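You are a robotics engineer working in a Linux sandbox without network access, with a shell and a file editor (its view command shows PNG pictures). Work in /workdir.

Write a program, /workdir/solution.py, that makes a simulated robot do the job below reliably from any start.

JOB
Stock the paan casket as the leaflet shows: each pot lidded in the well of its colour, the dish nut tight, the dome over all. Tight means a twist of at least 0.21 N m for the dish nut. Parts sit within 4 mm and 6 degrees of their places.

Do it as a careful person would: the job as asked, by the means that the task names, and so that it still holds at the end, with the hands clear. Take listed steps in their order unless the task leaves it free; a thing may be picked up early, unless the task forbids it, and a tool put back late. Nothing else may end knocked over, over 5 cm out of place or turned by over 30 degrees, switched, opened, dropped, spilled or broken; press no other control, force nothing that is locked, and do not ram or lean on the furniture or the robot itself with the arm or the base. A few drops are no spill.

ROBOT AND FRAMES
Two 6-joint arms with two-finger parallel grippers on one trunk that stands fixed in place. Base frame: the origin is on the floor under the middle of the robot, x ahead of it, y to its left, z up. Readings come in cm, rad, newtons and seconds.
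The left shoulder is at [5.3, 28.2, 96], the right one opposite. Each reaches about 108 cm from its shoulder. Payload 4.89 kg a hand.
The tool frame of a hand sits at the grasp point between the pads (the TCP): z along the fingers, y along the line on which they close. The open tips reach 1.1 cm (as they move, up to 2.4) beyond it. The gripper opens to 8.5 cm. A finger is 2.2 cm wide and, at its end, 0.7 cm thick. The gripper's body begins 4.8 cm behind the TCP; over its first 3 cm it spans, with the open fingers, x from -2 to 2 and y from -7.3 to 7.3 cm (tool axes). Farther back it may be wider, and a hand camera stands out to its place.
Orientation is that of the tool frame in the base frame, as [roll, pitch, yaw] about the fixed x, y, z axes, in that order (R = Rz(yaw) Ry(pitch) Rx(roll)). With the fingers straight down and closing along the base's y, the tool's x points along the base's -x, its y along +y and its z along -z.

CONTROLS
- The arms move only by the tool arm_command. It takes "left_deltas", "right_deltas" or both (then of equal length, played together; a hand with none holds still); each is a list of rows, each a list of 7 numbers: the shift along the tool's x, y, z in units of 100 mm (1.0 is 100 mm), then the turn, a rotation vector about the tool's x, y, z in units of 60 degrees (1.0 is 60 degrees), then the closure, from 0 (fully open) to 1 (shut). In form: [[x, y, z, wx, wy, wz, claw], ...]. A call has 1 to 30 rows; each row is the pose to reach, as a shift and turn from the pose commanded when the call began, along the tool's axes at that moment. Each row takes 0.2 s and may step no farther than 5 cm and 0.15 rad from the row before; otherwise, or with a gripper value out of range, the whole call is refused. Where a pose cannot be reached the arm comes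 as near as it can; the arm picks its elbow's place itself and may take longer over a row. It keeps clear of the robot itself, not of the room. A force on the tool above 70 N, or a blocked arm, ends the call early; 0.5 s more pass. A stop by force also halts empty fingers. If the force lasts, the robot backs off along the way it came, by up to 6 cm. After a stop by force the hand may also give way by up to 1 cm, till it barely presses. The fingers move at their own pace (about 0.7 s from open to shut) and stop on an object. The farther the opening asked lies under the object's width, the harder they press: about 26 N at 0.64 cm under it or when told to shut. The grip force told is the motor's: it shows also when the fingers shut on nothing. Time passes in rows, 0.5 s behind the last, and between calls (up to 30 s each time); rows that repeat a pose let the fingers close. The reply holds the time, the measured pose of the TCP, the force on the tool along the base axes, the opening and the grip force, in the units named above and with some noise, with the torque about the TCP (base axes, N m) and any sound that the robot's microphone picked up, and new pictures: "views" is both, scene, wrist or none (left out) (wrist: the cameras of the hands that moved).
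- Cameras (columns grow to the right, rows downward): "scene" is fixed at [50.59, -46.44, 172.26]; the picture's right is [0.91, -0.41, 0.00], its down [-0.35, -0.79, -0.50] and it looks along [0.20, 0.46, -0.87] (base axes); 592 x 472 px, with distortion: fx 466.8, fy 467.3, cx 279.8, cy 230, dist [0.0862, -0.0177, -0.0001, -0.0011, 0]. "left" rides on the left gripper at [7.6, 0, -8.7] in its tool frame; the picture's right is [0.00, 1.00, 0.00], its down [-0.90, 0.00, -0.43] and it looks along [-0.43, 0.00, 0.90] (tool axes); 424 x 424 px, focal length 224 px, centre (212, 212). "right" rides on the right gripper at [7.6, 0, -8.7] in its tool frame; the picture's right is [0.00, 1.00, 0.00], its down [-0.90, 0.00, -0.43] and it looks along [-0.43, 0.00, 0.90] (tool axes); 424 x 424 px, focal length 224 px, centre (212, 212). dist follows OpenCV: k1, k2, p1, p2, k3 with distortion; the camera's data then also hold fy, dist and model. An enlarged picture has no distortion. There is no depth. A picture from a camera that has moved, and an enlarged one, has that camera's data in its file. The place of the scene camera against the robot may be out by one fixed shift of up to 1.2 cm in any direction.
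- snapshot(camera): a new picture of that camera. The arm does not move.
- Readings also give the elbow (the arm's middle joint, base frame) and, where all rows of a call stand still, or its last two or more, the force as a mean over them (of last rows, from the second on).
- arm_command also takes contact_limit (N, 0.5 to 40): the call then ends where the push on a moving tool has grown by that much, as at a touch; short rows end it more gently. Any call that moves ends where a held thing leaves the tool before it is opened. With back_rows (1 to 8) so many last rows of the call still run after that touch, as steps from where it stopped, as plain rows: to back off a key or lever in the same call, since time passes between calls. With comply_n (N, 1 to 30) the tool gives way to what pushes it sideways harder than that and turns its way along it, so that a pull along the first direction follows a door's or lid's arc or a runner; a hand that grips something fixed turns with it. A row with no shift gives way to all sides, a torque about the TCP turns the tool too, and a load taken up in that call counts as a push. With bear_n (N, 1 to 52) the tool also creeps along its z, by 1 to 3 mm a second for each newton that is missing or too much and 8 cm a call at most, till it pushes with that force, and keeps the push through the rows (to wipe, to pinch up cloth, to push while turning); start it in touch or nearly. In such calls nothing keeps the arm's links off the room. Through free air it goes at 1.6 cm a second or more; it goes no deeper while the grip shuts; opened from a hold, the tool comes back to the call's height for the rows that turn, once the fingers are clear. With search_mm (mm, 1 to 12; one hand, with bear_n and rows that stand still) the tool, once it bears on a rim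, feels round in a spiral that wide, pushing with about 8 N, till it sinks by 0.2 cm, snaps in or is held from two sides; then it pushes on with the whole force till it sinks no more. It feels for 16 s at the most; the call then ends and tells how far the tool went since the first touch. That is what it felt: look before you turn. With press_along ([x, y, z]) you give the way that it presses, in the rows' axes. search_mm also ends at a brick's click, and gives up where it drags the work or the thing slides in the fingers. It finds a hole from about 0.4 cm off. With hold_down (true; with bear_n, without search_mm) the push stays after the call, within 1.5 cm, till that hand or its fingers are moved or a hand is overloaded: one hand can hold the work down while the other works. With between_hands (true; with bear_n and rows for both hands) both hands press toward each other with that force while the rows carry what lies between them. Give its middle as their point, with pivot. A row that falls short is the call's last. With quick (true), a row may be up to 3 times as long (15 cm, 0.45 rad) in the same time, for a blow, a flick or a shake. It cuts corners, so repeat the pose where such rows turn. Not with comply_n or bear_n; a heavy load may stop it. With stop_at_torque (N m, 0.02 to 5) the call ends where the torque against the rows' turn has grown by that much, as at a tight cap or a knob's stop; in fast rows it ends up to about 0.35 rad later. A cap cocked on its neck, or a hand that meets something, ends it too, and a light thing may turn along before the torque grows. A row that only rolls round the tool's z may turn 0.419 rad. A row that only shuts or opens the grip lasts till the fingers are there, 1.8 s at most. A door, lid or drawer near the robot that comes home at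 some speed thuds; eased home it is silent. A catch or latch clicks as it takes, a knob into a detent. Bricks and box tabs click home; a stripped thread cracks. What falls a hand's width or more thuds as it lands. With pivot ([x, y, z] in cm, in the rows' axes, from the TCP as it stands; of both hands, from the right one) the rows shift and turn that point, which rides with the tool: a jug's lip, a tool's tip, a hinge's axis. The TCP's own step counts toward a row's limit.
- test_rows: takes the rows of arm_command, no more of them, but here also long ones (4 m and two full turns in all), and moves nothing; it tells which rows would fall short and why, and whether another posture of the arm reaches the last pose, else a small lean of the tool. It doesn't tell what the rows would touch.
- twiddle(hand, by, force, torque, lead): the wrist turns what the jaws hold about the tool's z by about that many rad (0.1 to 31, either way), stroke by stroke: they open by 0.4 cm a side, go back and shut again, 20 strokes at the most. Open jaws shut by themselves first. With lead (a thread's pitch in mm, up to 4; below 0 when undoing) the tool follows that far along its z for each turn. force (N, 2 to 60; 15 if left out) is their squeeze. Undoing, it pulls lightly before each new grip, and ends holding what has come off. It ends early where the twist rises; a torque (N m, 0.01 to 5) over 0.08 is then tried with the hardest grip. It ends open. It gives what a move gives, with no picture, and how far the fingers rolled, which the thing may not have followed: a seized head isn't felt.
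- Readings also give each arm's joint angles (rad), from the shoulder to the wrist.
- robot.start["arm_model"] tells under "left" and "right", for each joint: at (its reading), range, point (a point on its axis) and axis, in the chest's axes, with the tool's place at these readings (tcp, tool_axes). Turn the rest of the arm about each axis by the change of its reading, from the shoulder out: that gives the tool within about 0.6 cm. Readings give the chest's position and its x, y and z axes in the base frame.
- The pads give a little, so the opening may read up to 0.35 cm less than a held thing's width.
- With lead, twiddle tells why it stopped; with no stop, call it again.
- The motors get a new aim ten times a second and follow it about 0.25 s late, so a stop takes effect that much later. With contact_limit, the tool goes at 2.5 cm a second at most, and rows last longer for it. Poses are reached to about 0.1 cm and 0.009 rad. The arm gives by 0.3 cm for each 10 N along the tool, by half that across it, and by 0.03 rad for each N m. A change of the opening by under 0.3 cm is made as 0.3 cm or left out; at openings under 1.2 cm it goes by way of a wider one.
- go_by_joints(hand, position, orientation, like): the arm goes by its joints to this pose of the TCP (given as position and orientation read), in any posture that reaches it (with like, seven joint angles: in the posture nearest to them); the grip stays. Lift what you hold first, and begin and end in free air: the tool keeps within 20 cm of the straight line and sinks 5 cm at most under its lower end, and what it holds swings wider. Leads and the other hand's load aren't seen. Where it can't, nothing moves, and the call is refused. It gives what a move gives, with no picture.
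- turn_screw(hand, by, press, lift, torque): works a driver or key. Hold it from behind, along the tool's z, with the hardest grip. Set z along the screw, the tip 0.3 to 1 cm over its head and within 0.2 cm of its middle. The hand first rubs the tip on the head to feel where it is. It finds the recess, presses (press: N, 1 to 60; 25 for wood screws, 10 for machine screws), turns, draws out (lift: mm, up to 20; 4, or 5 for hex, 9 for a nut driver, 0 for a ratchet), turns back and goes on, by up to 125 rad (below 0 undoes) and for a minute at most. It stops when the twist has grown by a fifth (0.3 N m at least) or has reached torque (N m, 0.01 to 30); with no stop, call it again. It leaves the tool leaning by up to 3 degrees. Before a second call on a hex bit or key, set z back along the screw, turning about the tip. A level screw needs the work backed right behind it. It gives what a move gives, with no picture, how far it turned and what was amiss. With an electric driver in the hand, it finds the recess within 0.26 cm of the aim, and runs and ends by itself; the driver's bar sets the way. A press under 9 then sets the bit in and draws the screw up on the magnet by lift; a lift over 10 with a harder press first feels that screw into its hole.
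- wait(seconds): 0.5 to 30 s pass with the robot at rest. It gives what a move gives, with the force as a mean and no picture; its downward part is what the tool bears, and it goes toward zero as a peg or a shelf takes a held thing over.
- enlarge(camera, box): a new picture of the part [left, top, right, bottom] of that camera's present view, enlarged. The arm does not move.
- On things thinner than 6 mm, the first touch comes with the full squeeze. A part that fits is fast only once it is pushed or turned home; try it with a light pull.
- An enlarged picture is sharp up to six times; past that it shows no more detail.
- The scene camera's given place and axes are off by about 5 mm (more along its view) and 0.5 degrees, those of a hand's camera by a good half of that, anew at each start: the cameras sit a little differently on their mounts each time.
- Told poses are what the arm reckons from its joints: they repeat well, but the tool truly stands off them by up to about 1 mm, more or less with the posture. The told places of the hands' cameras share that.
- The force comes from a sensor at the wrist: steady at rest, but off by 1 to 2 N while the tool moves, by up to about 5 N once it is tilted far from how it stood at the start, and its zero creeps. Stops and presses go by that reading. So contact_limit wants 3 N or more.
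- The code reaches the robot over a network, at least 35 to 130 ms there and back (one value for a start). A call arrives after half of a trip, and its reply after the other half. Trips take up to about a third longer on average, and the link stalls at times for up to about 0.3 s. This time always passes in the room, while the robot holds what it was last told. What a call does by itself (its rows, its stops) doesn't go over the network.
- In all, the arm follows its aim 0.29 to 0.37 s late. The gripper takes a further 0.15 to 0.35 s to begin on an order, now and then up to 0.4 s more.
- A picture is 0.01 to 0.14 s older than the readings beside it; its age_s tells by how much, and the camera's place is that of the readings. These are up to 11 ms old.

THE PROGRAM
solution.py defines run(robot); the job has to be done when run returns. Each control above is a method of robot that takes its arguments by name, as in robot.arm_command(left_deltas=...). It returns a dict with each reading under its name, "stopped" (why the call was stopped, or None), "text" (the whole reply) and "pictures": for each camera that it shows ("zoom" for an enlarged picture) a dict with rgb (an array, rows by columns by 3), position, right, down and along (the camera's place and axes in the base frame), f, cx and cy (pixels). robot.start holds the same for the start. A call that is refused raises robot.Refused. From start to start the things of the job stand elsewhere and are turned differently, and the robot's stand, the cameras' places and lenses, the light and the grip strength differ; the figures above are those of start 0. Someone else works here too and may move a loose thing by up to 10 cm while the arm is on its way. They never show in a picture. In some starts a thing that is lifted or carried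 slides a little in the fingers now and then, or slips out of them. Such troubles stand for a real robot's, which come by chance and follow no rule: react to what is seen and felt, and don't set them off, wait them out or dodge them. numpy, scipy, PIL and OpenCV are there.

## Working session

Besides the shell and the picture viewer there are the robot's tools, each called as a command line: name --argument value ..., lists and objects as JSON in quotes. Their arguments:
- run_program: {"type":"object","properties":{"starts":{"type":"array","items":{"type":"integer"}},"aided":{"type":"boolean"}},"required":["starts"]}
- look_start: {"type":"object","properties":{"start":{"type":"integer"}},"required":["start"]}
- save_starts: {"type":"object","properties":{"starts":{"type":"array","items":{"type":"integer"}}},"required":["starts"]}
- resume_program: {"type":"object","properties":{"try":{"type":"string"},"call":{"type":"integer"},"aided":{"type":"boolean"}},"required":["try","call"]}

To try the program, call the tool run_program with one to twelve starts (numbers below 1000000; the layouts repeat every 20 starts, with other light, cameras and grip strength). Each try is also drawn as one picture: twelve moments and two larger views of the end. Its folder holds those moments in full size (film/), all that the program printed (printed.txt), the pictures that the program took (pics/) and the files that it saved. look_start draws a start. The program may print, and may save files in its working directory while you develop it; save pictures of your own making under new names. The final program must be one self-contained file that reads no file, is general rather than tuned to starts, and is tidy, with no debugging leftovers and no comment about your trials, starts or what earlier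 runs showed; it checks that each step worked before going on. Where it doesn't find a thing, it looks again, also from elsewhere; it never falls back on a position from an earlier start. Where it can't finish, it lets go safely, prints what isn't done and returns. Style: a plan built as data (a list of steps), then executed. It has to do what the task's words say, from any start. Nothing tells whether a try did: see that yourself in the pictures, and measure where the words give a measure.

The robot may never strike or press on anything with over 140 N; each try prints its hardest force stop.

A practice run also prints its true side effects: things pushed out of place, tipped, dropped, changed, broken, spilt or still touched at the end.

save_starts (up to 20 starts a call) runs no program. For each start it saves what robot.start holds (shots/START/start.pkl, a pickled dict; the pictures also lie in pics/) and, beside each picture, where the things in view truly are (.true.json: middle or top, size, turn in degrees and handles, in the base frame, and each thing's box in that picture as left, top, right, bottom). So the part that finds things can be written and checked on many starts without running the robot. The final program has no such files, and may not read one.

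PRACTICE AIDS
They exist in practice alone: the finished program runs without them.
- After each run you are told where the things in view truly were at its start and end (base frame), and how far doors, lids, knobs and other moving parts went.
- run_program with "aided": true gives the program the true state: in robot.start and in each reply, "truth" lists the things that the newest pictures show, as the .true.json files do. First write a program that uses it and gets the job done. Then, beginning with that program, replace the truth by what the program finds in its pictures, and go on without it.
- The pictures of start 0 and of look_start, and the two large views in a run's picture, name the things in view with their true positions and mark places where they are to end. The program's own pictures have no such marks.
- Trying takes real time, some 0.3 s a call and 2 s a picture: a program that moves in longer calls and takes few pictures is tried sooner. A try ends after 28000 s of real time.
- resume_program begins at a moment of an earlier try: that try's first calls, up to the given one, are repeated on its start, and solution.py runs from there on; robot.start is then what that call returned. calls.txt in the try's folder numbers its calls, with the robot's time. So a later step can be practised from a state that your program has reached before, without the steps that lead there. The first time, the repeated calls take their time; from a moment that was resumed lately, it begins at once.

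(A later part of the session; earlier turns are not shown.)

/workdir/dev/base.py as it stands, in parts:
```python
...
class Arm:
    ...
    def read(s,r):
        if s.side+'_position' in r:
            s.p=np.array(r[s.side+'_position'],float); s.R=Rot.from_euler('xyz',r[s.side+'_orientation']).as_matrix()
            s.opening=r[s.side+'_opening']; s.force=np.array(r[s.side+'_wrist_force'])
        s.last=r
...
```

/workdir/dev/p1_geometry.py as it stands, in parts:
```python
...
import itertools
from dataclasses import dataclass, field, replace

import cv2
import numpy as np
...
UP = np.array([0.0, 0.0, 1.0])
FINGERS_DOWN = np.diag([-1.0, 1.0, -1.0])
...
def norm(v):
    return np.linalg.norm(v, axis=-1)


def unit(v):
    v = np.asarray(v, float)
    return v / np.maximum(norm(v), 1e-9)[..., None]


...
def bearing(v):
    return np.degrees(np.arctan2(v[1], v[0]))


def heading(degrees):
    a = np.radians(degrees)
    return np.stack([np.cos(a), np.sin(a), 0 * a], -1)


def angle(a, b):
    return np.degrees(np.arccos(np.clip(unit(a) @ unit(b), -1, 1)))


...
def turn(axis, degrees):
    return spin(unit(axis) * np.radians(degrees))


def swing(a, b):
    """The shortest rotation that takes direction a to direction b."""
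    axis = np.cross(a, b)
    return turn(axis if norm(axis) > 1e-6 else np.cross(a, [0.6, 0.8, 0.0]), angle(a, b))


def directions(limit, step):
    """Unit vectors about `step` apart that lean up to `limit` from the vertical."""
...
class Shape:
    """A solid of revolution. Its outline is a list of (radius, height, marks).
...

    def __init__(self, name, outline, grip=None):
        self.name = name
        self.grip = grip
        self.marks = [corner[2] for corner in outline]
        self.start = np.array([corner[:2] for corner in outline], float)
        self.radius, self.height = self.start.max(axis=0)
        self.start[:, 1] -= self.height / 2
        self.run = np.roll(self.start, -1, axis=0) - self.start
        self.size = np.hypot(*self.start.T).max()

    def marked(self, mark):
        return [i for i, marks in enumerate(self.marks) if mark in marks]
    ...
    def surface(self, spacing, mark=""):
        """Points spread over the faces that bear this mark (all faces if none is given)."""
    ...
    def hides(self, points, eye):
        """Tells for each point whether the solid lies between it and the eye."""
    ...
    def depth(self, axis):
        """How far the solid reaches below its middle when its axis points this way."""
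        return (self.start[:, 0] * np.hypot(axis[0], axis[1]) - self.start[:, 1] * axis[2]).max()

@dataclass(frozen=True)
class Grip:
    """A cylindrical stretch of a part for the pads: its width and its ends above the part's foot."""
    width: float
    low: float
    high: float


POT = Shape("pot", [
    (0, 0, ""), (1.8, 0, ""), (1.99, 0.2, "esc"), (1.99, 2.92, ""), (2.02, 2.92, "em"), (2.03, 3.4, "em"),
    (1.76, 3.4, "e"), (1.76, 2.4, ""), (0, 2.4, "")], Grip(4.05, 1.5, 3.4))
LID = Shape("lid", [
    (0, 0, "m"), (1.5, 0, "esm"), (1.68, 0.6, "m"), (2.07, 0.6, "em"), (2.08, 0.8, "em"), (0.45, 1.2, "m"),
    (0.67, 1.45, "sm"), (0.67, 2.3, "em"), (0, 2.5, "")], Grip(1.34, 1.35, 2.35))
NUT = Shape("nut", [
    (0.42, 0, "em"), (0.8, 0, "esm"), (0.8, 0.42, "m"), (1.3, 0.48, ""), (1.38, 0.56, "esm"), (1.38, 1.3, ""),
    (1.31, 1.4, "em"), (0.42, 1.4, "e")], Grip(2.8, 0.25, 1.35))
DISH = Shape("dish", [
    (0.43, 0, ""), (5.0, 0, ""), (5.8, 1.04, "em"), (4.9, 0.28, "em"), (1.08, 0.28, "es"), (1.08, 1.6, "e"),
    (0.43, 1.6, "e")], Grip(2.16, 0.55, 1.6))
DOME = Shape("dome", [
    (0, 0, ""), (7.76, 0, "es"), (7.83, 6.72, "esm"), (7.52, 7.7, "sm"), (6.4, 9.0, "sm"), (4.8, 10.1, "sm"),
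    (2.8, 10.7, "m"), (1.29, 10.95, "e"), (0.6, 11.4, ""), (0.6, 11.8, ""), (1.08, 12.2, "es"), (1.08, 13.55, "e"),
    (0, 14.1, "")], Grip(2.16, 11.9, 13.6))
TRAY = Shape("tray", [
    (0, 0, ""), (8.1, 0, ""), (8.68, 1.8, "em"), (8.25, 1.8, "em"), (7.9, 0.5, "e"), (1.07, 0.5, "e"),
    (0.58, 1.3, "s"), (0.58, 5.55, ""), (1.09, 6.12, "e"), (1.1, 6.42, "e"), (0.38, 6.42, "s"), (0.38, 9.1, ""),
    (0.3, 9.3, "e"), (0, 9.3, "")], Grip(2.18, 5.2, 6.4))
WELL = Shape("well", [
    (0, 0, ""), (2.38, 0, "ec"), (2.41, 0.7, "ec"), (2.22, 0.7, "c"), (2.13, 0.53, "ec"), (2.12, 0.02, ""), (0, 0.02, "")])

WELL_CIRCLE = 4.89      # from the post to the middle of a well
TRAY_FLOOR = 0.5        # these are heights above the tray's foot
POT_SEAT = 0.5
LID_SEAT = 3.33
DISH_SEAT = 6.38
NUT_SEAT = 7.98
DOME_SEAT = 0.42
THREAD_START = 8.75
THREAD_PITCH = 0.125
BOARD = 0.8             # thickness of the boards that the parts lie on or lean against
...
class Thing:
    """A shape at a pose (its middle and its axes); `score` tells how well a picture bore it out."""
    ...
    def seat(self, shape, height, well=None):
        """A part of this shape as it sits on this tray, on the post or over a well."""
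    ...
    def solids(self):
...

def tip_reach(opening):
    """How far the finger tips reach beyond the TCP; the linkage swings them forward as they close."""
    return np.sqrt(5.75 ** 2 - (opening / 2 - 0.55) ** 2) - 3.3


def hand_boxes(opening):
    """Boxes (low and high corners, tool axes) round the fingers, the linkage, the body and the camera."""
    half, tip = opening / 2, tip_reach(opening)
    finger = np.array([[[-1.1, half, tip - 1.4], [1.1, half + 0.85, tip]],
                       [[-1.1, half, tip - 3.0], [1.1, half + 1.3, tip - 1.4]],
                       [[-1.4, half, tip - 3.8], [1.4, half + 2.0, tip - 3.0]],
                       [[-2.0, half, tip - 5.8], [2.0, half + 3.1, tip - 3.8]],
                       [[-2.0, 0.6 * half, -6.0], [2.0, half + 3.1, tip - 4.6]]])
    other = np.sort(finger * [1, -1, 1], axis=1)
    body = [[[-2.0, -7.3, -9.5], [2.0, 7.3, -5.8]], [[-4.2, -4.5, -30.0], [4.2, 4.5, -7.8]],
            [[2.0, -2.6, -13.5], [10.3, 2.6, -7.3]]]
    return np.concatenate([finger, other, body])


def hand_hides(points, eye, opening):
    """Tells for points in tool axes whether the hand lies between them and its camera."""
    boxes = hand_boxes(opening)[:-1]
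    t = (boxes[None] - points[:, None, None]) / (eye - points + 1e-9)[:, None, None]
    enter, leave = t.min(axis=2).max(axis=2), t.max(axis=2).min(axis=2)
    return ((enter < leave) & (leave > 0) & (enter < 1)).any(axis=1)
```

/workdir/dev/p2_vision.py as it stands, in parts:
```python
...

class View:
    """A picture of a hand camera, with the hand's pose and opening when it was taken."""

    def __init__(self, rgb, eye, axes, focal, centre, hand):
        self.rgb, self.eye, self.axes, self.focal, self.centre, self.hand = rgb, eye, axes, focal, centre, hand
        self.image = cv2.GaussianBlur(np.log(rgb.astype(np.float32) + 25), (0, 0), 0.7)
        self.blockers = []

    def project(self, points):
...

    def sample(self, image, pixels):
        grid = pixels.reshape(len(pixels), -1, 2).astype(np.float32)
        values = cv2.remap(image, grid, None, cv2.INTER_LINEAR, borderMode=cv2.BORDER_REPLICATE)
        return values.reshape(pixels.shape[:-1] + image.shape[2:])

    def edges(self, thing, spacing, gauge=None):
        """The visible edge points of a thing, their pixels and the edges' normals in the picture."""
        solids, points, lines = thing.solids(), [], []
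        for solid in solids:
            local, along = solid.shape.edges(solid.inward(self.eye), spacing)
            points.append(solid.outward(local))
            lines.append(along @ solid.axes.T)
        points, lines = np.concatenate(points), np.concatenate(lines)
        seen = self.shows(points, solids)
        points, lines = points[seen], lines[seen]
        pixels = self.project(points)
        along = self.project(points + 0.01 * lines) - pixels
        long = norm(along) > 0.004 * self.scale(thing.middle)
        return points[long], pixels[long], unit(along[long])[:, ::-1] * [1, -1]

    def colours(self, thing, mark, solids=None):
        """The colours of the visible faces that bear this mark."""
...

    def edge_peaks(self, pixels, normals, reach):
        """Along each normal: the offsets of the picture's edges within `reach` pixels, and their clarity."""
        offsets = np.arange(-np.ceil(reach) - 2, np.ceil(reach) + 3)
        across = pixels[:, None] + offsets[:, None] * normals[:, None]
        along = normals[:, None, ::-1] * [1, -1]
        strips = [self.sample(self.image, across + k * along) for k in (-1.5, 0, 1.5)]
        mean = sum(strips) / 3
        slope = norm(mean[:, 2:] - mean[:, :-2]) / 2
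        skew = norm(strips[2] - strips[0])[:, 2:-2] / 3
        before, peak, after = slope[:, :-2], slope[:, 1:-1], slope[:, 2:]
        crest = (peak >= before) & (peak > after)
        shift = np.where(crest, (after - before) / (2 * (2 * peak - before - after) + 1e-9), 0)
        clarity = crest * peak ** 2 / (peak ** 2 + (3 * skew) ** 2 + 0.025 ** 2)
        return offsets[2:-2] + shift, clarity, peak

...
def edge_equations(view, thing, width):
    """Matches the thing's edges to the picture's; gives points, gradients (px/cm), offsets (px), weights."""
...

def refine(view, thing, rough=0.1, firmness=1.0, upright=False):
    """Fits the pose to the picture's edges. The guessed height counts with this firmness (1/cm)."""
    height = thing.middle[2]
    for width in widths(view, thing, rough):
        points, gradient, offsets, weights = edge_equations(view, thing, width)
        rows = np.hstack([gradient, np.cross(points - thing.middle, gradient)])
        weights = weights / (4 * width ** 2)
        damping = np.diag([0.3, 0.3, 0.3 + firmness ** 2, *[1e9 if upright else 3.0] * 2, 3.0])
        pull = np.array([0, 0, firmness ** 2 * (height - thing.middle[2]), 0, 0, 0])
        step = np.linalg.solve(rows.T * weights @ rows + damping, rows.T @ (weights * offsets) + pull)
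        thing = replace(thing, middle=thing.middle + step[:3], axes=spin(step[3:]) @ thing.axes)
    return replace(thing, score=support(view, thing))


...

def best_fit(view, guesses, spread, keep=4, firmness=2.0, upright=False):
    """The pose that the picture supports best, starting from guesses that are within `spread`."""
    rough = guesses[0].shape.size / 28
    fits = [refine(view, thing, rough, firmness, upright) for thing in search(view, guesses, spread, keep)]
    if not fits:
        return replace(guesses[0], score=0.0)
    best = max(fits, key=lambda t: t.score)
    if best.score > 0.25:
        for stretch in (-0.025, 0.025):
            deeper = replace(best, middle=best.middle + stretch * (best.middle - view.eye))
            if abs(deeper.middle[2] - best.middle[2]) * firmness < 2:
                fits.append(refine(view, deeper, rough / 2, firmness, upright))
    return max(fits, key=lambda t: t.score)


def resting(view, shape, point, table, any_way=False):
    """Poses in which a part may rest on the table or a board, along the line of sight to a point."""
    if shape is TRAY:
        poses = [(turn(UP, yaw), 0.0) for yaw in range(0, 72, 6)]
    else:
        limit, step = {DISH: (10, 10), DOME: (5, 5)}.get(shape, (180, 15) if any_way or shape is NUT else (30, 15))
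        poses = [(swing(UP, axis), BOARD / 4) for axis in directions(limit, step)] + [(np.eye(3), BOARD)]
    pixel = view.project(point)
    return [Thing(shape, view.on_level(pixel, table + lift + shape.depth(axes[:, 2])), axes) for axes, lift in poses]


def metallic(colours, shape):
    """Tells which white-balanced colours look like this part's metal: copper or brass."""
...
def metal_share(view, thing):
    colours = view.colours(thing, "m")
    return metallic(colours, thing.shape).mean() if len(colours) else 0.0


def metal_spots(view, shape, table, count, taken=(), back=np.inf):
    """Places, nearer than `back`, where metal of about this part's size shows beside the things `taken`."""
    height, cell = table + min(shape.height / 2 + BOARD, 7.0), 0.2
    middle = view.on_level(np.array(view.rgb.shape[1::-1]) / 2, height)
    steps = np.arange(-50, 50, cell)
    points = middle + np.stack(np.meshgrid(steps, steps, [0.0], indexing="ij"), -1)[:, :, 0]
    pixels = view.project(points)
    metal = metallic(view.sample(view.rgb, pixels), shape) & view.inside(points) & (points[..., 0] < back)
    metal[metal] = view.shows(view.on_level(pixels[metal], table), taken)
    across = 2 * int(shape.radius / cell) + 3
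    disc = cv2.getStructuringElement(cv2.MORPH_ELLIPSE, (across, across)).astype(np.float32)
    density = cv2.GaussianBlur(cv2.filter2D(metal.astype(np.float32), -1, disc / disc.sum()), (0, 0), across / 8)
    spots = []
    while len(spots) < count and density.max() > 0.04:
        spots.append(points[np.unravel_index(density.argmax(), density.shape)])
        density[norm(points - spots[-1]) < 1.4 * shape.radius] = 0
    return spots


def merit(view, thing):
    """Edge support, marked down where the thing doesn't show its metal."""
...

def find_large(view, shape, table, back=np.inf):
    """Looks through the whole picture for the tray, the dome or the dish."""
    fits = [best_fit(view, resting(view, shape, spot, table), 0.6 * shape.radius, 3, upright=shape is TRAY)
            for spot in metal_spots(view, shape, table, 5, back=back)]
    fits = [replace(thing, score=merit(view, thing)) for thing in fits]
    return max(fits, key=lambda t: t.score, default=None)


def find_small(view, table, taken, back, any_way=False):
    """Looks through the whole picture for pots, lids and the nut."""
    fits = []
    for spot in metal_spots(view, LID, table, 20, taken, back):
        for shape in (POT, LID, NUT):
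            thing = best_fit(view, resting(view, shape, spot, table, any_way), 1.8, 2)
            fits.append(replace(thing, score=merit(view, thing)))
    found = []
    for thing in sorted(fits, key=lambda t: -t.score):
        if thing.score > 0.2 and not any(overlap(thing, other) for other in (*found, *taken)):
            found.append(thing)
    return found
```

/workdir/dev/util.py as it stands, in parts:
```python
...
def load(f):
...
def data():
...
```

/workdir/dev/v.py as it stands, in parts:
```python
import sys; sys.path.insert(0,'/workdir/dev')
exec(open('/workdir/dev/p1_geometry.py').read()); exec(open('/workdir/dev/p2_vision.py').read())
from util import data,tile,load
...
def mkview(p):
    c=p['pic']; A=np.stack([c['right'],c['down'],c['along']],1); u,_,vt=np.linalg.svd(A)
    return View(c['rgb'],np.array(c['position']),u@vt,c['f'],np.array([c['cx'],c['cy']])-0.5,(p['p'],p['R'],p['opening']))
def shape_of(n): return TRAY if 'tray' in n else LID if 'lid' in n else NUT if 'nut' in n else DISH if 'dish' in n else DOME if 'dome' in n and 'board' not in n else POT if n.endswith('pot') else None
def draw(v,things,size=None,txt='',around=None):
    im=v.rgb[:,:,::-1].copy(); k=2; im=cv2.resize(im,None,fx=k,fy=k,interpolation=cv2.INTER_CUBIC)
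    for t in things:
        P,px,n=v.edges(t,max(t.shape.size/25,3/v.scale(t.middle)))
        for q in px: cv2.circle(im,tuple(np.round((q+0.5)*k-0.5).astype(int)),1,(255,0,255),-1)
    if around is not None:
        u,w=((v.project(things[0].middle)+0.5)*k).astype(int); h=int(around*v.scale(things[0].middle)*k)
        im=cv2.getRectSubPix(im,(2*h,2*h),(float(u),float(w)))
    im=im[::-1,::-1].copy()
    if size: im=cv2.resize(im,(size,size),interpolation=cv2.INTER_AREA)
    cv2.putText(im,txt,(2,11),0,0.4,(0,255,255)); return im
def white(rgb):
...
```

```bash
cd /workdir/dev; cat > t7.py <<'E'
from v import *
D=data(); SH={s.name:s for s in (POT,LID,NUT,DISH,DOME,TRAY)}
R={}
for s,p,n,m,A in pickle.load(open('fits_tray.pkl','rb')):
    v=mkview(p); t=Thing(TRAY,m,A); S=t.solids()
    for k,so in enumerate(S[1:]):
        a=bearing(so.middle-t.middle)
        if int(round((a-p['thing']['yaw']-18)/72))%5==1:
            c=v.colours(so,'c',S); c=c[c.max(1)<250]
            if len(c)>5: R.setdefault((s,p['side']),[]).append(np.median(c/c.mean(1,keepdims=True),0))
np.set_printoptions(precision=2,suppress=True)
for s,d in D.items():
    for p in d['pics']:
        if p['label']=='wide':
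            rgb=p['pic']['rgb']; f=rgb[385:420,150:274].reshape(-1,3).mean(0)
            print(s,p['side'],'well',np.median(R.get((s,p['side']),[[0,0,0]]),0),'grey',white(rgb),'palm',f/f.mean(),f.mean().round())
E
python t7.py
```

```text
100 left well [1.08 1.03 0.89] grey [1.08 1.01 0.91] palm [1.1  1.03 0.88] 17.0
100 right well [1.07 1.02 0.91] grey [1.05 1.01 0.94] palm [1.04 1.02 0.93] 17.0
101 left well [1.04 1.02 0.93] grey [1.02 1.01 0.96] palm [1.01 1.02 0.97] 15.0
101 right well [1.01 1.02 0.96] grey [1.   1.01 0.98] palm [0.98 1.01 1.01] 21.0
107 left well [1.03 1.03 0.95] grey [0.99 1.01 0.99] palm [0.96 1.02 1.02] 17.0
107 right well [1.03 1.02 0.94] grey [1.01 1.02 0.97] palm [0.99 1.02 0.99] 19.0
112 left well [0.97 1.01 1.02] grey [0.96 1.   1.04] palm [0.91 1.   1.09] 14.0
112 right well [1.   1.01 1.  ] grey [1.   0.99 1.01] palm [0.97 0.99 1.04] 28.0
113 left well [1.06 1.03 0.91] grey [1.06 1.02 0.93] palm [1.09 1.03 0.88] 9.0
113 right well [1.01 1.02 0.97] grey [0.99 1.01 1.  ] palm [0.95 1.03 1.02] 16.0
114 left well [1.01 1.02 0.97] grey [1.   1.01 0.99] palm [0.96 1.01 1.02] 18.0
114 right well [1.   1.02 0.98] grey [0.99 1.01 1.  ] palm [0.93 1.02 1.05] 13.0
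116 left well [1.12 1.01 0.87] grey [1.11 1.   0.9 ] palm [1.12 1.01 0.87] 33.0
116 right well [1.09 1.01 0.9 ] grey [1.07 1.   0.93] palm [1.08 1.01 0.91] 19.0
119 left well [1.11 1.01 0.88] grey [1.08 1.   0.93] palm [1.11 1.   0.9 ] 19.0
119 right well [1.09 1.01 0.9 ] grey [1.08 0.99 0.92] palm [1.1  0.99 0.9 ] 16.0
```

```bash
cd /workdir/dev; mkdir -p old; cp p1_geometry.py p2_vision.py old/; python - <<'E'
s=open('p1_geometry.py').read()
s=s.replace('''    def __init__(self, name, outline, grip=None):
        self.name = name
        self.grip = grip
''','''    def __init__(self, name, count, outline, grip=None):
        self.name, self.count, self.grip = name, count, grip
''')
s=s.replace('''        self.size = np.hypot(*self.start.T).max()
''','''        self.size = np.hypot(*self.start.T).max()
        self.cloud = self.surface(0.3 + self.size / 20)
''')
a=s.index('@dataclass(frozen=True)\nclass Grip'); b=s.index('def tip_reach')
s=s[:a]+'''@dataclass(frozen=True)
class Grip:
    """A round stretch of a part for the pads: its width, its ends and the lowest height for the tips."""
    width: float
    low: float
    high: float
    limit: float


POT = Shape("pot", 5, [
    (0, 0, ""), (1.8, 0, ""), (1.99, 0.2, "esc"), (1.99, 2.92, ""), (2.02, 2.92, "em"), (2.03, 3.4, "em"),
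    (1.76, 3.4, "e"), (1.76, 2.4, ""), (0, 2.4, "")], Grip(4.05, 1.7, 3.4, 1.4))
LID = Shape("lid", 5, [
    (0, 0, "m"), (1.5, 0, "esm"), (1.68, 0.6, "m"), (2.07, 0.6, "em"), (2.08, 0.8, "em"), (0.45, 1.2, "m"),
    (0.67, 1.45, "sm"), (0.67, 2.3, "em"), (0, 2.5, "")], Grip(1.34, 1.45, 2.3, 1.27))
NUT = Shape("nut", 1, [
    (0.42, 0, "em"), (0.8, 0, "esm"), (0.8, 0.42, "m"), (1.3, 0.48, ""), (1.38, 0.56, "esm"), (1.38, 1.3, ""),
    (1.31, 1.4, "em"), (0.42, 1.4, "e")], Grip(2.8, 0.5, 1.3, -0.6))
DISH = Shape("dish", 1, [
    (0.43, 0, ""), (5.0, 0, ""), (5.8, 1.04, "em"), (4.9, 0.28, "em"), (1.08, 0.28, "es"), (1.08, 1.6, "e"),
    (0.43, 1.6, "e")], Grip(2.16, 0.55, 1.6, 0.45))
DOME = Shape("dome", 1, [
    (0, 0, ""), (7.76, 0, "es"), (7.83, 6.72, "esm"), (7.52, 7.7, "sm"), (6.4, 9.0, "sm"), (4.8, 10.1, "sm"),
    (2.8, 10.7, "m"), (1.29, 10.95, "e"), (0.6, 11.4, ""), (0.6, 11.8, ""), (1.08, 12.2, "es"), (1.08, 13.55, "e"),
    (0, 14.1, "")], Grip(2.16, 12.0, 13.55, 11.4))
TRAY = Shape("tray", 1, [
    (0, 0, ""), (8.1, 0, ""), (8.68, 1.8, "em"), (8.25, 1.8, "em"), (7.9, 0.5, "e"), (1.07, 0.5, "e"),
    (0.58, 1.3, "s"), (0.58, 5.55, ""), (1.09, 6.12, "e"), (1.1, 6.42, "e"), (0.38, 6.42, "s"), (0.38, 9.1, ""),
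    (0.3, 9.3, "e"), (0, 9.3, "")], Grip(2.18, 5.3, 6.4, 4.5))
WELL = Shape("well", 5, [
    (0, 0, ""), (2.38, 0, "ec"), (2.41, 0.7, "ec"), (2.22, 0.7, "c"), (2.13, 0.53, "ec"), (2.12, 0.02, ""),
    (0, 0.02, "")])
SMALL = (POT, LID, NUT)


@dataclass(frozen=True)
class Seat:
    """A part's place: its foot's height over the tray's foot, there and where it meets its guide."""
    shape: Shape
    height: float
    entry: float
    well: int = None


WELLS = [Seat(WELL, 0.5, 0.5, k) for k in range(5)]
POT_SEATS = [Seat(POT, 0.5, 1.2, k) for k in range(5)]
LID_SEATS = [Seat(LID, 3.33, 3.9, k) for k in range(5)]
DISH_SEAT = Seat(DISH, 6.38, 9.3)
NUT_STARTED = Seat(NUT, 8.75, 9.3)
NUT_HOME = Seat(NUT, 7.98, 9.3)
DOME_SEAT = Seat(DOME, 0.42, 1.8)

WELL_CIRCLE = 4.89      # from the post to the middle of a well
THREAD_PITCH = 1.25     # mm
BOARD = 0.8             # thickness of the boards that the parts lie on or lean against


@dataclass(eq=False)
class Thing:
    """A shape at a pose (its middle and its axes); `score` tells how well a picture bore it out.

    A pot has its `colour`. The tray has the colours of its wells, and the seats that are filled as `cargo`.
    """
    shape: Shape
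    middle: np.ndarray
    axes: np.ndarray = field(default_factory=lambda: np.eye(3))
    score: float = 0.0
    colour: np.ndarray = None
    cargo: tuple = ()

    @property
    def axis(self):
        return self.axes[:, 2]

    @property
    def tilt(self):
        return angle(self.axis, UP)

    @property
    def bottom(self):
        return self.middle[2] - self.shape.depth(self.axis)

    def at(self, height):
        """The point on the axis at this height above the foot."""
        return self.middle + (height - self.shape.height / 2) * self.axis

    def inward(self, points):
        return (points - self.middle) @ self.axes

    def outward(self, points):
        return points @ self.axes.T + self.middle

    def seated(self, seat):
        """The part of this seat as it would sit on this tray."""
        aside = 0 if seat.well is None else WELL_CIRCLE * self.axes @ heading(72.0 * seat.well)
        return Thing(seat.shape, self.at(seat.height + seat.shape.height / 2) + aside)

    def solids(self):
        return [self, *map(self.seated, [*WELLS, *self.cargo] if self.shape is TRAY else [])]


@dataclass(frozen=True, eq=False)
class Pose:
    """A place of the TCP with the tool's axes."""
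    tcp: np.ndarray
    axes: np.ndarray

    def shifted(self, by):
        return Pose(self.tcp + by, self.axes)

    def back(self, length):
        return self.shifted(-length * self.axes[:, 2])

    def take(self, thing):
        """The thing in the tool's frame."""
        return replace(thing, middle=(thing.middle - self.tcp) @ self.axes, axes=self.axes.T @ thing.axes)

    def carry(self, thing):
        """A thing given in the tool's frame, in the base frame."""
        return replace(thing, middle=self.tcp + self.axes @ thing.middle, axes=self.axes @ thing.axes)

    def turn_from(self, other):
        return np.degrees(np.arccos(np.clip((np.sum(self.axes * other.axes) - 1) / 2, -1, 1)))


def attitude(yaw, lean=0.0):
    """Tool axes with the fingers down, the camera looking along `yaw`, and the tips leaning that way."""
    return turn(UP, yaw) @ turn([0, -1, 0], lean) @ FINGERS_DOWN


'''+s[b:]
a=s.index('def hand_boxes'); b=s.index('def hand_hides')
s=s[:a]+'''@lru_cache
def hand_boxes(opening):
    """Boxes (low and high corners, tool axes) round the finger tips, the linkage, the body and the camera."""
    half, tip = opening / 2, tip_reach(opening)
    finger = np.array([[[-1.1, half, tip - 1.4], [1.1, half + 0.85, tip]],
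                       [[-1.1, half, tip - 3.0], [1.1, half + 1.3, tip - 1.4]],
                       [[-1.4, half, tip - 3.8], [1.4, half + 2.0, tip - 3.0]],
                       [[-2.0, half, tip - 5.8], [2.0, half + 2.8, tip - 3.8]],
                       [[-0.8, half, tip - 5.2], [0.8, min(half + 3.9, 7.5), tip - 3.5]],
                       [[-2.0, 0.6 * half, -6.0], [2.0, min(half + 5.0, 7.5), tip - 5.2]]])
    fingers = np.stack([finger, np.sort(finger * [1, -1, 1], axis=1)], axis=1).reshape(-1, 2, 3)
    body = [[[-2.0, -7.3, -9.5], [2.0, 7.3, -5.2]], [[-4.2, -4.5, -24.0], [4.2, 4.5, -7.8]],
            [[2.0, -2.6, -13.5], [10.3, 2.6, -7.3]]]
    return np.concatenate([fingers, body])


'''+s[b:]
s=s.replace("from dataclasses import dataclass, field, replace\n","from dataclasses import dataclass, field, replace\nfrom functools import lru_cache\n")
open('p1_geometry.py','w').write(s)

s=open('p2_vision.py').read()
a=s.index('class View'); b=s.index('    def sample')
s=s[:a]+'''PICTURE = 424           # pixels to a side


class Sight:
    """What a hand camera can see from one pose of its hand."""

    def __init__(self, eye, axes, focal, centre, hand, opening, blockers):
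        self.eye, self.axes, self.focal, self.centre = eye, axes, focal, centre
        self.hand, self.opening, self.blockers = hand, opening, blockers

    def project(self, points):
        local = (points - self.eye) @ self.axes
        return self.focal * local[..., :2] / np.maximum(local[..., 2:], 0.1) + self.centre

    def on_level(self, pixels, height):
        rays = np.concatenate([(pixels - self.centre) / self.focal, np.ones_like(pixels[..., :1])], -1) @ self.axes.T
        return self.eye + rays * (height - self.eye[2]) / np.minimum(rays[..., 2:], -0.05)

    def scale(self, point):
        """Pixels to the cm at this point."""
        return self.focal / max((point - self.eye) @ self.axes[:, 2], 1.0)

    def inside(self, points):
        pixels = self.project(points)
        return ((pixels > 2) & (pixels < PICTURE - 3)).all(axis=-1)

    def shows(self, points, solids=()):
        """Tells which points lie in the picture, hidden neither by the hand nor by solids."""
        tcp, axes = self.hand.tcp, self.hand.axes
        seen = self.inside(points) & ~hand_hides((points - tcp) @ axes, (self.eye - tcp) @ axes, self.opening)
        rays = unit(points - self.eye)
        for solid in (*solids, *self.blockers):
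            near = seen & (norm(np.cross(rays, solid.middle - self.eye)) < solid.shape.size)
            if near.any():
                seen[near] = ~solid.shape.hides(solid.inward(points[near]), solid.inward(self.eye))
        return seen

    def share(self, thing):
        """How much of the thing's widest ring would show but for the thing itself."""
        ring = Shape.ring(*thing.shape.start[thing.shape.start[:, 0].argmax()], thing.shape.radius / 5)[0]
        return self.shows(thing.outward(ring)).mean()


class View(Sight):
    """A sight with its white-balanced picture."""

    def __init__(self, rgb, *sight):
        super().__init__(*sight)
        self.rgb = np.float32(rgb)
        self.image = cv2.GaussianBlur(np.log(self.rgb + 25), (0, 0), 0.7)

'''+s[b:]
s=s.replace("def edges(self, thing, spacing, gauge=None):","def edges(self, thing, spacing):")
s=s.replace('''    def edge_peaks(''','''    def colour(self, thing, solids=None):
        """A pot's or a well's colour as a point of the hue plane, or nothing where too little shows."""
        colours = self.colours(thing, "c", solids)
        if len(colours) < 12:
            return None
        shares = colours / (colours.sum(axis=1, keepdims=True) + 15)
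        chroma = np.median(shares @ [[1, 0], [-0.5, 0.866], [-0.5, -0.866]], axis=0)
        return chroma * norm(chroma) / (norm(chroma) ** 2 + 0.06 ** 2)

    def edge_peaks(''')
s=s.replace('''def resting(view, shape, point, table, any_way=False):
    """Poses in which a part may rest on the table or a board, along the line of sight to a point."""
    if shape is TRAY:
        poses = [(turn(UP, yaw), 0.0) for yaw in range(0, 72, 6)]
''','''def nearby(thing):
    """The thing's pose and some that are turned a little from it."""
    if thing.shape is TRAY:
        return [replace(thing, axes=turn(UP, yaw) @ thing.axes) for yaw in (0, -6, 6)]
    step = 12 if thing.shape in SMALL else 4
    return [replace(thing, axes=thing.axes @ swing(UP, axis)) for axis in directions(step, step)]


def resting(view, shape, point, table, any_way=False, cargo=()):
    """Poses in which a part may rest on the table or a board, along the line of sight to a point."""
    if shape is TRAY:
        poses = [(turn(UP, yaw), 0.0) for yaw in range(0, 360 if 0 < len(cargo) < 10 else 72, 6)]
''')
s=s.replace('''    return [Thing(shape, view.on_level(pixel, table + lift + shape.depth(axes[:, 2])), axes) for axes, lift in poses]
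''','''    return [Thing(shape, view.on_level(pixel, table + lift + shape.depth(axes[:, 2])), axes, cargo=cargo)
            for axes, lift in poses]


def white_point(rgb):
    """The camera's colour cast, taking the room to be grey on the whole."""
    colours = rgb[:250].reshape(-1, 3).astype(float)
    colours = colours[(colours.min(axis=1) > 30) & (colours.max(axis=1) < 245)]
    return np.median(colours / colours.mean(axis=1, keepdims=True), axis=0)
''')
s=s.replace('''    return metallic(colours, thing.shape).mean() if len(colours) else 0.0''','''    return (metallic(colours, thing.shape) | (colours.min(axis=1) > 200)).mean() if len(colours) else 0.0''')
s=s.replace("view.on_level(np.array(view.rgb.shape[1::-1]) / 2, height)","view.on_level(np.full(2, PICTURE / 2), height)")
s=s.replace('''def find_large(view, shape, table, back=np.inf):
    """Looks through the whole picture for the tray, the dome or the dish."""
    fits = [best_fit(view, resting(view, shape, spot, table), 0.6 * shape.radius, 3, upright=shape is TRAY)
            for spot in metal_spots(view, shape, table, 5, back=back)]
    fits = [replace(thing, score=merit(view, thing)) for thing in fits]
    return max(fits, key=lambda t: t.score, default=None)
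''','''def find_large(view, shape, table, back=np.inf, cargo=()):
    """Looks through the whole picture for the tray, the dome or the dish; gives the likely finds."""
    fits = [best_fit(view, resting(view, shape, spot, table, cargo=cargo), 0.6 * shape.radius, 3)
            for spot in metal_spots(view, shape, table, 5, back=back)]
    fits = [replace(thing, score=merit(view, thing)) for thing in fits]
    return [thing for thing in sorted(fits, key=lambda t: -t.score)[:1] if thing.score > 0.33]
''')
s=s.replace("def best_fit(view, guesses, spread, keep=4, firmness=2.0, upright=False):","def best_fit(view, guesses, spread, keep=4, firmness=2.0):")
s=s.replace("rough, firmness, upright) for","rough, firmness) for").replace("rough / 2, firmness, upright)","rough / 2, firmness)")
s=s.replace("def refine(view, thing, rough=0.1, firmness=1.0, upright=False):","def refine(view, thing, rough, firmness):")
s=s.replace("*[1e9 if upright else 3.0] * 2","*[1e9 if thing.shape is TRAY else 3.0] * 2")
s=s.replace("for shape in (POT, LID, NUT):","for shape in SMALL:")
s+='''

def mount_error(sightings):
    """From fits of the tray in several views: the camera's shift and turn in its own axes, and the misfit."""
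    first, rows, values = sightings[0][1], [], []
    for view, tray in sightings:
        points, gradient, offsets, weights = edge_equations(view, tray, 1.0)
        fifths = round(bearing(first.axes.T @ tray.axes[:, 0]) / 72)
        common = replace(first, axes=first.axes @ turn(UP, 72 * fifths)).outward(tray.inward(points))
        scale = np.sqrt(weights / weights.sum()) / view.scale(tray.middle) / 0.02
        rows.append(scale[:, None] * np.hstack([
            -gradient @ view.axes, -np.cross(points - view.eye, gradient) @ view.axes,
            gradient, np.cross(points - tray.middle, gradient)[:, 2:]]))
        values.append(scale * (gradient * (points - common)).sum(axis=1))
    rows, values = np.concatenate(rows), np.concatenate(values)
    prior = np.diag(1 / np.array([0.4] * 3 + [0.01] * 3 + [10.0] * 4) ** 2)
    step = np.linalg.solve(rows.T @ rows + prior, rows.T @ values)
    return step[:3], step[3:6], first.middle + step[6:9], 0.02 * norm(rows @ step - values) / np.sqrt(len(sightings))
'''
open('p2_vision.py','w').write(s)
s=open('v.py').read()
s=s.replace("np.array([c['cx'],c['cy']])-0.5,(p['p'],p['R'],p['opening']))","np.array([c['cx'],c['cy']])-0.5,Pose(p['p'],p['R']),round(p['opening'],1),[])")
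s=s.replace("im=v.rgb[:,:,::-1].copy(); k=2","im=np.clip(v.rgb[:,:,::-1],0,255).astype(np.uint8); k=2")
open('v.py','w').write(s)
E
cat > t8.py <<'E'
from v import *
np.set_printoptions(precision=2,suppress=True)
F=pickle.load(open('fits_tray.pkl','rb')); cams=pickle.load(open('cams.pkl','rb')); G={}
for s,p,n,m,A in F:
    if p['label']=='cal': G.setdefault((s,p['side']),[]).append((p,m,A))
for k,L in G.items():
    S=[]
    for p,m,A in L:
        v=mkview(p); t=Thing(TRAY,m,turn(UP,bearing(A[:,0]))); t=best_fit(v,nearby(t),1,2,0.5); S.append((v,t))
    dt,dw,mid,mis=mount_error(S)
    print(k,len(S),np.array([t.score for v,t in S]),dt,np.degrees(dw),'ref',cams[k][:3],np.degrees(cams[k][3:]),mid-L[0][0]['thing']['centre'],round(mis,3))
E
python t8.py
```

```text
(100, 'left') 4 [0.77 0.77 0.79 0.78] [ 0.26  0.01 -0.02] [ 0.04  0.19 -0.02] ref [ 0.12  0.06 -0.04] [ 0.15  0.48 -0.07] [-0.03 -0.04  0.05] 0.012
(100, 'right') 1 [0.64] [ 0. -0. -0.] [-0. -0. -0.] ref [-0.08  0.07  0.05] [0.53 0.1  0.16] [-0.03 -0.02  0.33] 0.0
(101, 'left') 1 [0.78] [-0. -0.  0.] [-0.  0.  0.] ref [-0.05  0.19  0.1 ] [0.02 0.23 0.27] [-0.23 -0.03  0.05] 0.0
(101, 'right') 1 [0.78] [-0.  0. -0.] [0. 0. 0.] ref [ 0.07  0.22 -0.08] [0.06 0.06 0.03] [-0.06 -0.17 -0.05] 0.0
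(107, 'left') 1 [0.76] [-0.  0.  0.] [0. 0. 0.] ref [-0.16 -0.21 -0.47] [ 0.46 -0.15  0.03] [0.62 0.09 0.15] 0.0
(107, 'right') 1 [0.71] [0. 0. 0.] [ 0. -0. -0.] ref [ 0.3  -0.04 -0.11] [0.49 0.22 0.07] [ 0.34 -0.29  0.32] 0.0
(112, 'left') 3 [0.78 0.78 0.78] [-0.15 -0.04 -0.6 ] [ 0.05 -0.06  0.02] ref [-0.28  0.04 -0.66] [0.17 0.19 0.08] [-0.04  0.02  0.03] 0.006
(112, 'right') 5 [0.78 0.76 0.8  0.78 0.77] [-0.08 -0.16  0.01] [0.06 0.02 0.01] ref [-0.06 -0.23  0.02] [-0.07 -0.05  0.15] [-0.05  0.21  0.23] 0.007
(113, 'left') 5 [0.79 0.8  0.81 0.77 0.79] [ 0.04  0.   -0.62] [-0.05 -0.08  0.02] ref [ 0.11 -0.08 -0.65] [-0.22 -0.22 -0.04] [0.01 0.04 0.09] 0.007
(113, 'right') 5 [0.79 0.78 0.81 0.78 0.8 ] [-0.38 -0.06  0.55] [ 0.03 -0.14  0.04] ref [-0.4  -0.01  0.54] [ 0.13 -0.04 -0.28] [-0.02 -0.19  0.1 ] 0.01
(114, 'left') 5 [0.76 0.8  0.8  0.8  0.78] [-0.    0.11  0.22] [-0.01  0.03 -0.02] ref [-0.03  0.2   0.22] [ 0.18  0.12 -0.23] [-0.02  0.03  0.19] 0.008
(114, 'right') 5 [0.72 0.73 0.73 0.7  0.72] [-0.13  0.09  0.56] [ 0.05 -0.   -0.01] ref [-0.15  0.14  0.56] [ 0.18  0.06 -0.12] [0.02 0.07 0.18] 0.009
(116, 'left') 5 [0.79 0.79 0.81 0.78 0.8 ] [-0.07 -0.25  0.6 ] [ 0.11  0.06 -0.09] ref [-0.06 -0.2   0.59] [ 0.22  0.15 -0.72] [-0.04 -0.06  0.08] 0.01
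(116, 'right') 5 [0.74 0.73 0.77 0.69 0.77] [-0.1   0.19  0.41] [ 0.14  0.06 -0.08] ref [-0.18  0.26  0.42] [ 0.3   0.36 -0.81] [ 0.07 -0.13  0.17] 0.018
(119, 'left') 5 [0.8  0.78 0.8  0.8  0.79] [-0.37  0.06  0.15] [ 0.03 -0.16  0.05] ref [-0.33  0.12  0.14] [ 0.14 -0.19 -0.2 ] [-0.01 -0.02  0.12] 0.006
(119, 'right') 4 [0.82 0.78 0.83 0.81] [ 0.1  -0.06 -0.3 ] [-0.01 -0.05 -0.  ] ref [ 0.16  0.07 -0.41] [ 0.17 -0.16 -0.01] [-0.09 -0.06  0.01] 0.01
```

```bash
cd /workdir/dev; python - <<'E'
s=open('p2_vision.py').read()
s=s.replace("values.append(scale * (gradient * (points - common)).sum(axis=1))","values.append(scale * (offsets + (gradient * (points - common)).sum(axis=1)))")
s=s.replace("""        scale = np.sqrt(weights / weights.sum()) / view.scale(tray.middle) / 0.02
""","""        scale = np.sqrt(weights / weights.sum()) / view.scale(tray.middle)
""")
s=s.replace("prior = np.diag(1 / np.array([0.4] * 3 + [0.01] * 3 + [10.0] * 4) ** 2)","prior = np.diag((SIG / np.array([0.3] * 3 + [0.006] * 3 + [10.0] * 4)) ** 2)")
s=s.replace("0.02 * norm(rows @ step - values)","norm(rows @ step - values)")
open('p2_vision.py','w').write(s)
E
cat > t8.py <<'E'
from v import *
import v as V
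np.set_printoptions(precision=2,suppress=True)
F=pickle.load(open('fits_tray.pkl','rb')); cams=pickle.load(open('cams.pkl','rb')); G={}
for s,p,n,m,A in F:
    if p['label']=='cal': G.setdefault((s,p['side']),[]).append((p,m,A))
AS={}
for k,L in G.items():
    S=[]
    if len(L)<4: continue
    for p,m,A in L:
        v=mkview(p); t=Thing(TRAY,m,turn(UP,bearing(A[:,0]))); t=best_fit(v,nearby(t),1,2,0.5); S.append((v,t))
    AS[k]=S
for sig in (0.01,0.005,0.002,0.001,0.0003):
    V.SIG=sig; E=[]
    for k,S in AS.items():
        dt,dw,mid,mis=mount_error(S); E.append(np.r_[dt-cams[k][:3],np.degrees(dw-cams[k][3:]),mid-G[k][0][0]['thing']['centre'],mis])
        if sig==0.001: print(k,dt,np.degrees(dw),'ref',cams[k][:3],np.degrees(cams[k][3:]),E[-1][6:])
    print(sig,np.std(E,0),np.mean(E,0))
E
python t8.py
```

```text
0.01 [0.04 0.03 0.02 0.06 0.11 0.24 0.04 0.11 0.06 0.  ] [ 0.02 -0.03  0.02 -0.05 -0.06  0.17 -0.02 -0.01  0.12  0.02]
0.005 [0.03 0.03 0.02 0.04 0.08 0.19 0.04 0.11 0.06 0.  ] [ 0.   -0.02  0.02 -0.03 -0.03  0.09 -0.02 -0.01  0.12  0.02]
0.002 [0.02 0.03 0.01 0.04 0.07 0.18 0.04 0.11 0.06 0.  ] [-0.01 -0.02  0.02 -0.03  0.02  0.02 -0.02 -0.01  0.12  0.02]
(100, 'left') [ 0.14  0.04 -0.02] [ 0.11  0.47 -0.17] ref [ 0.12  0.06 -0.04] [ 0.15  0.48 -0.07] [-0.03 -0.04  0.04  0.02]
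(112, 'right') [-0.11 -0.2   0.01] [-0.03  0.11 -0.24] ref [-0.06 -0.23  0.02] [-0.07 -0.05  0.15] [-0.05  0.21  0.23  0.02]
(113, 'left') [ 0.1  -0.08 -0.64] [-0.22 -0.19 -0.06] ref [ 0.11 -0.08 -0.65] [-0.22 -0.22 -0.04] [0.01 0.04 0.1  0.02]
(113, 'right') [-0.39 -0.05  0.58] [ 0.07 -0.08 -0.09] ref [-0.4  -0.01  0.54] [ 0.13 -0.04 -0.28] [-0.02 -0.19  0.08  0.02]
(114, 'left') [-0.05  0.17  0.23] [ 0.12  0.17 -0.25] ref [-0.03  0.2   0.22] [ 0.18  0.12 -0.23] [-0.02  0.03  0.19  0.02]
(114, 'right') [-0.16  0.14  0.58] [ 0.18  0.11 -0.25] ref [-0.15  0.14  0.56] [ 0.18  0.06 -0.12] [0.02 0.07 0.17 0.02]
(116, 'left') [-0.12 -0.23  0.61] [ 0.17  0.28 -0.8 ] ref [-0.06 -0.2   0.59] [ 0.22  0.15 -0.72] [-0.04 -0.06  0.07  0.02]
(116, 'right') [-0.18  0.28  0.42] [ 0.33  0.31 -0.57] ref [-0.18  0.26  0.42] [ 0.3   0.36 -0.81] [ 0.07 -0.13  0.17  0.03]
(119, 'left') [-0.36  0.11  0.15] [ 0.13 -0.14 -0.15] ref [-0.33  0.12  0.14] [ 0.14 -0.19 -0.2 ] [-0.01 -0.02  0.12  0.02]
(119, 'right') [ 0.18  0.01 -0.36] [ 0.08 -0.26  0.32] ref [ 0.16  0.07 -0.41] [ 0.17 -0.16 -0.01] [-0.09 -0.06  0.07  0.02]
0.001 [0.02 0.02 0.01 0.04 0.08 0.2  0.04 0.11 0.06 0.  ] [-0.01 -0.01  0.02 -0.02  0.03  0.01 -0.02 -0.01  0.12  0.02]
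0.0003 [0.03 0.02 0.01 0.04 0.08 0.21 0.04 0.11 0.06 0.  ] [-0.01 -0.01  0.02 -0.02  0.03  0.   -0.02 -0.01  0.12  0.02]
```

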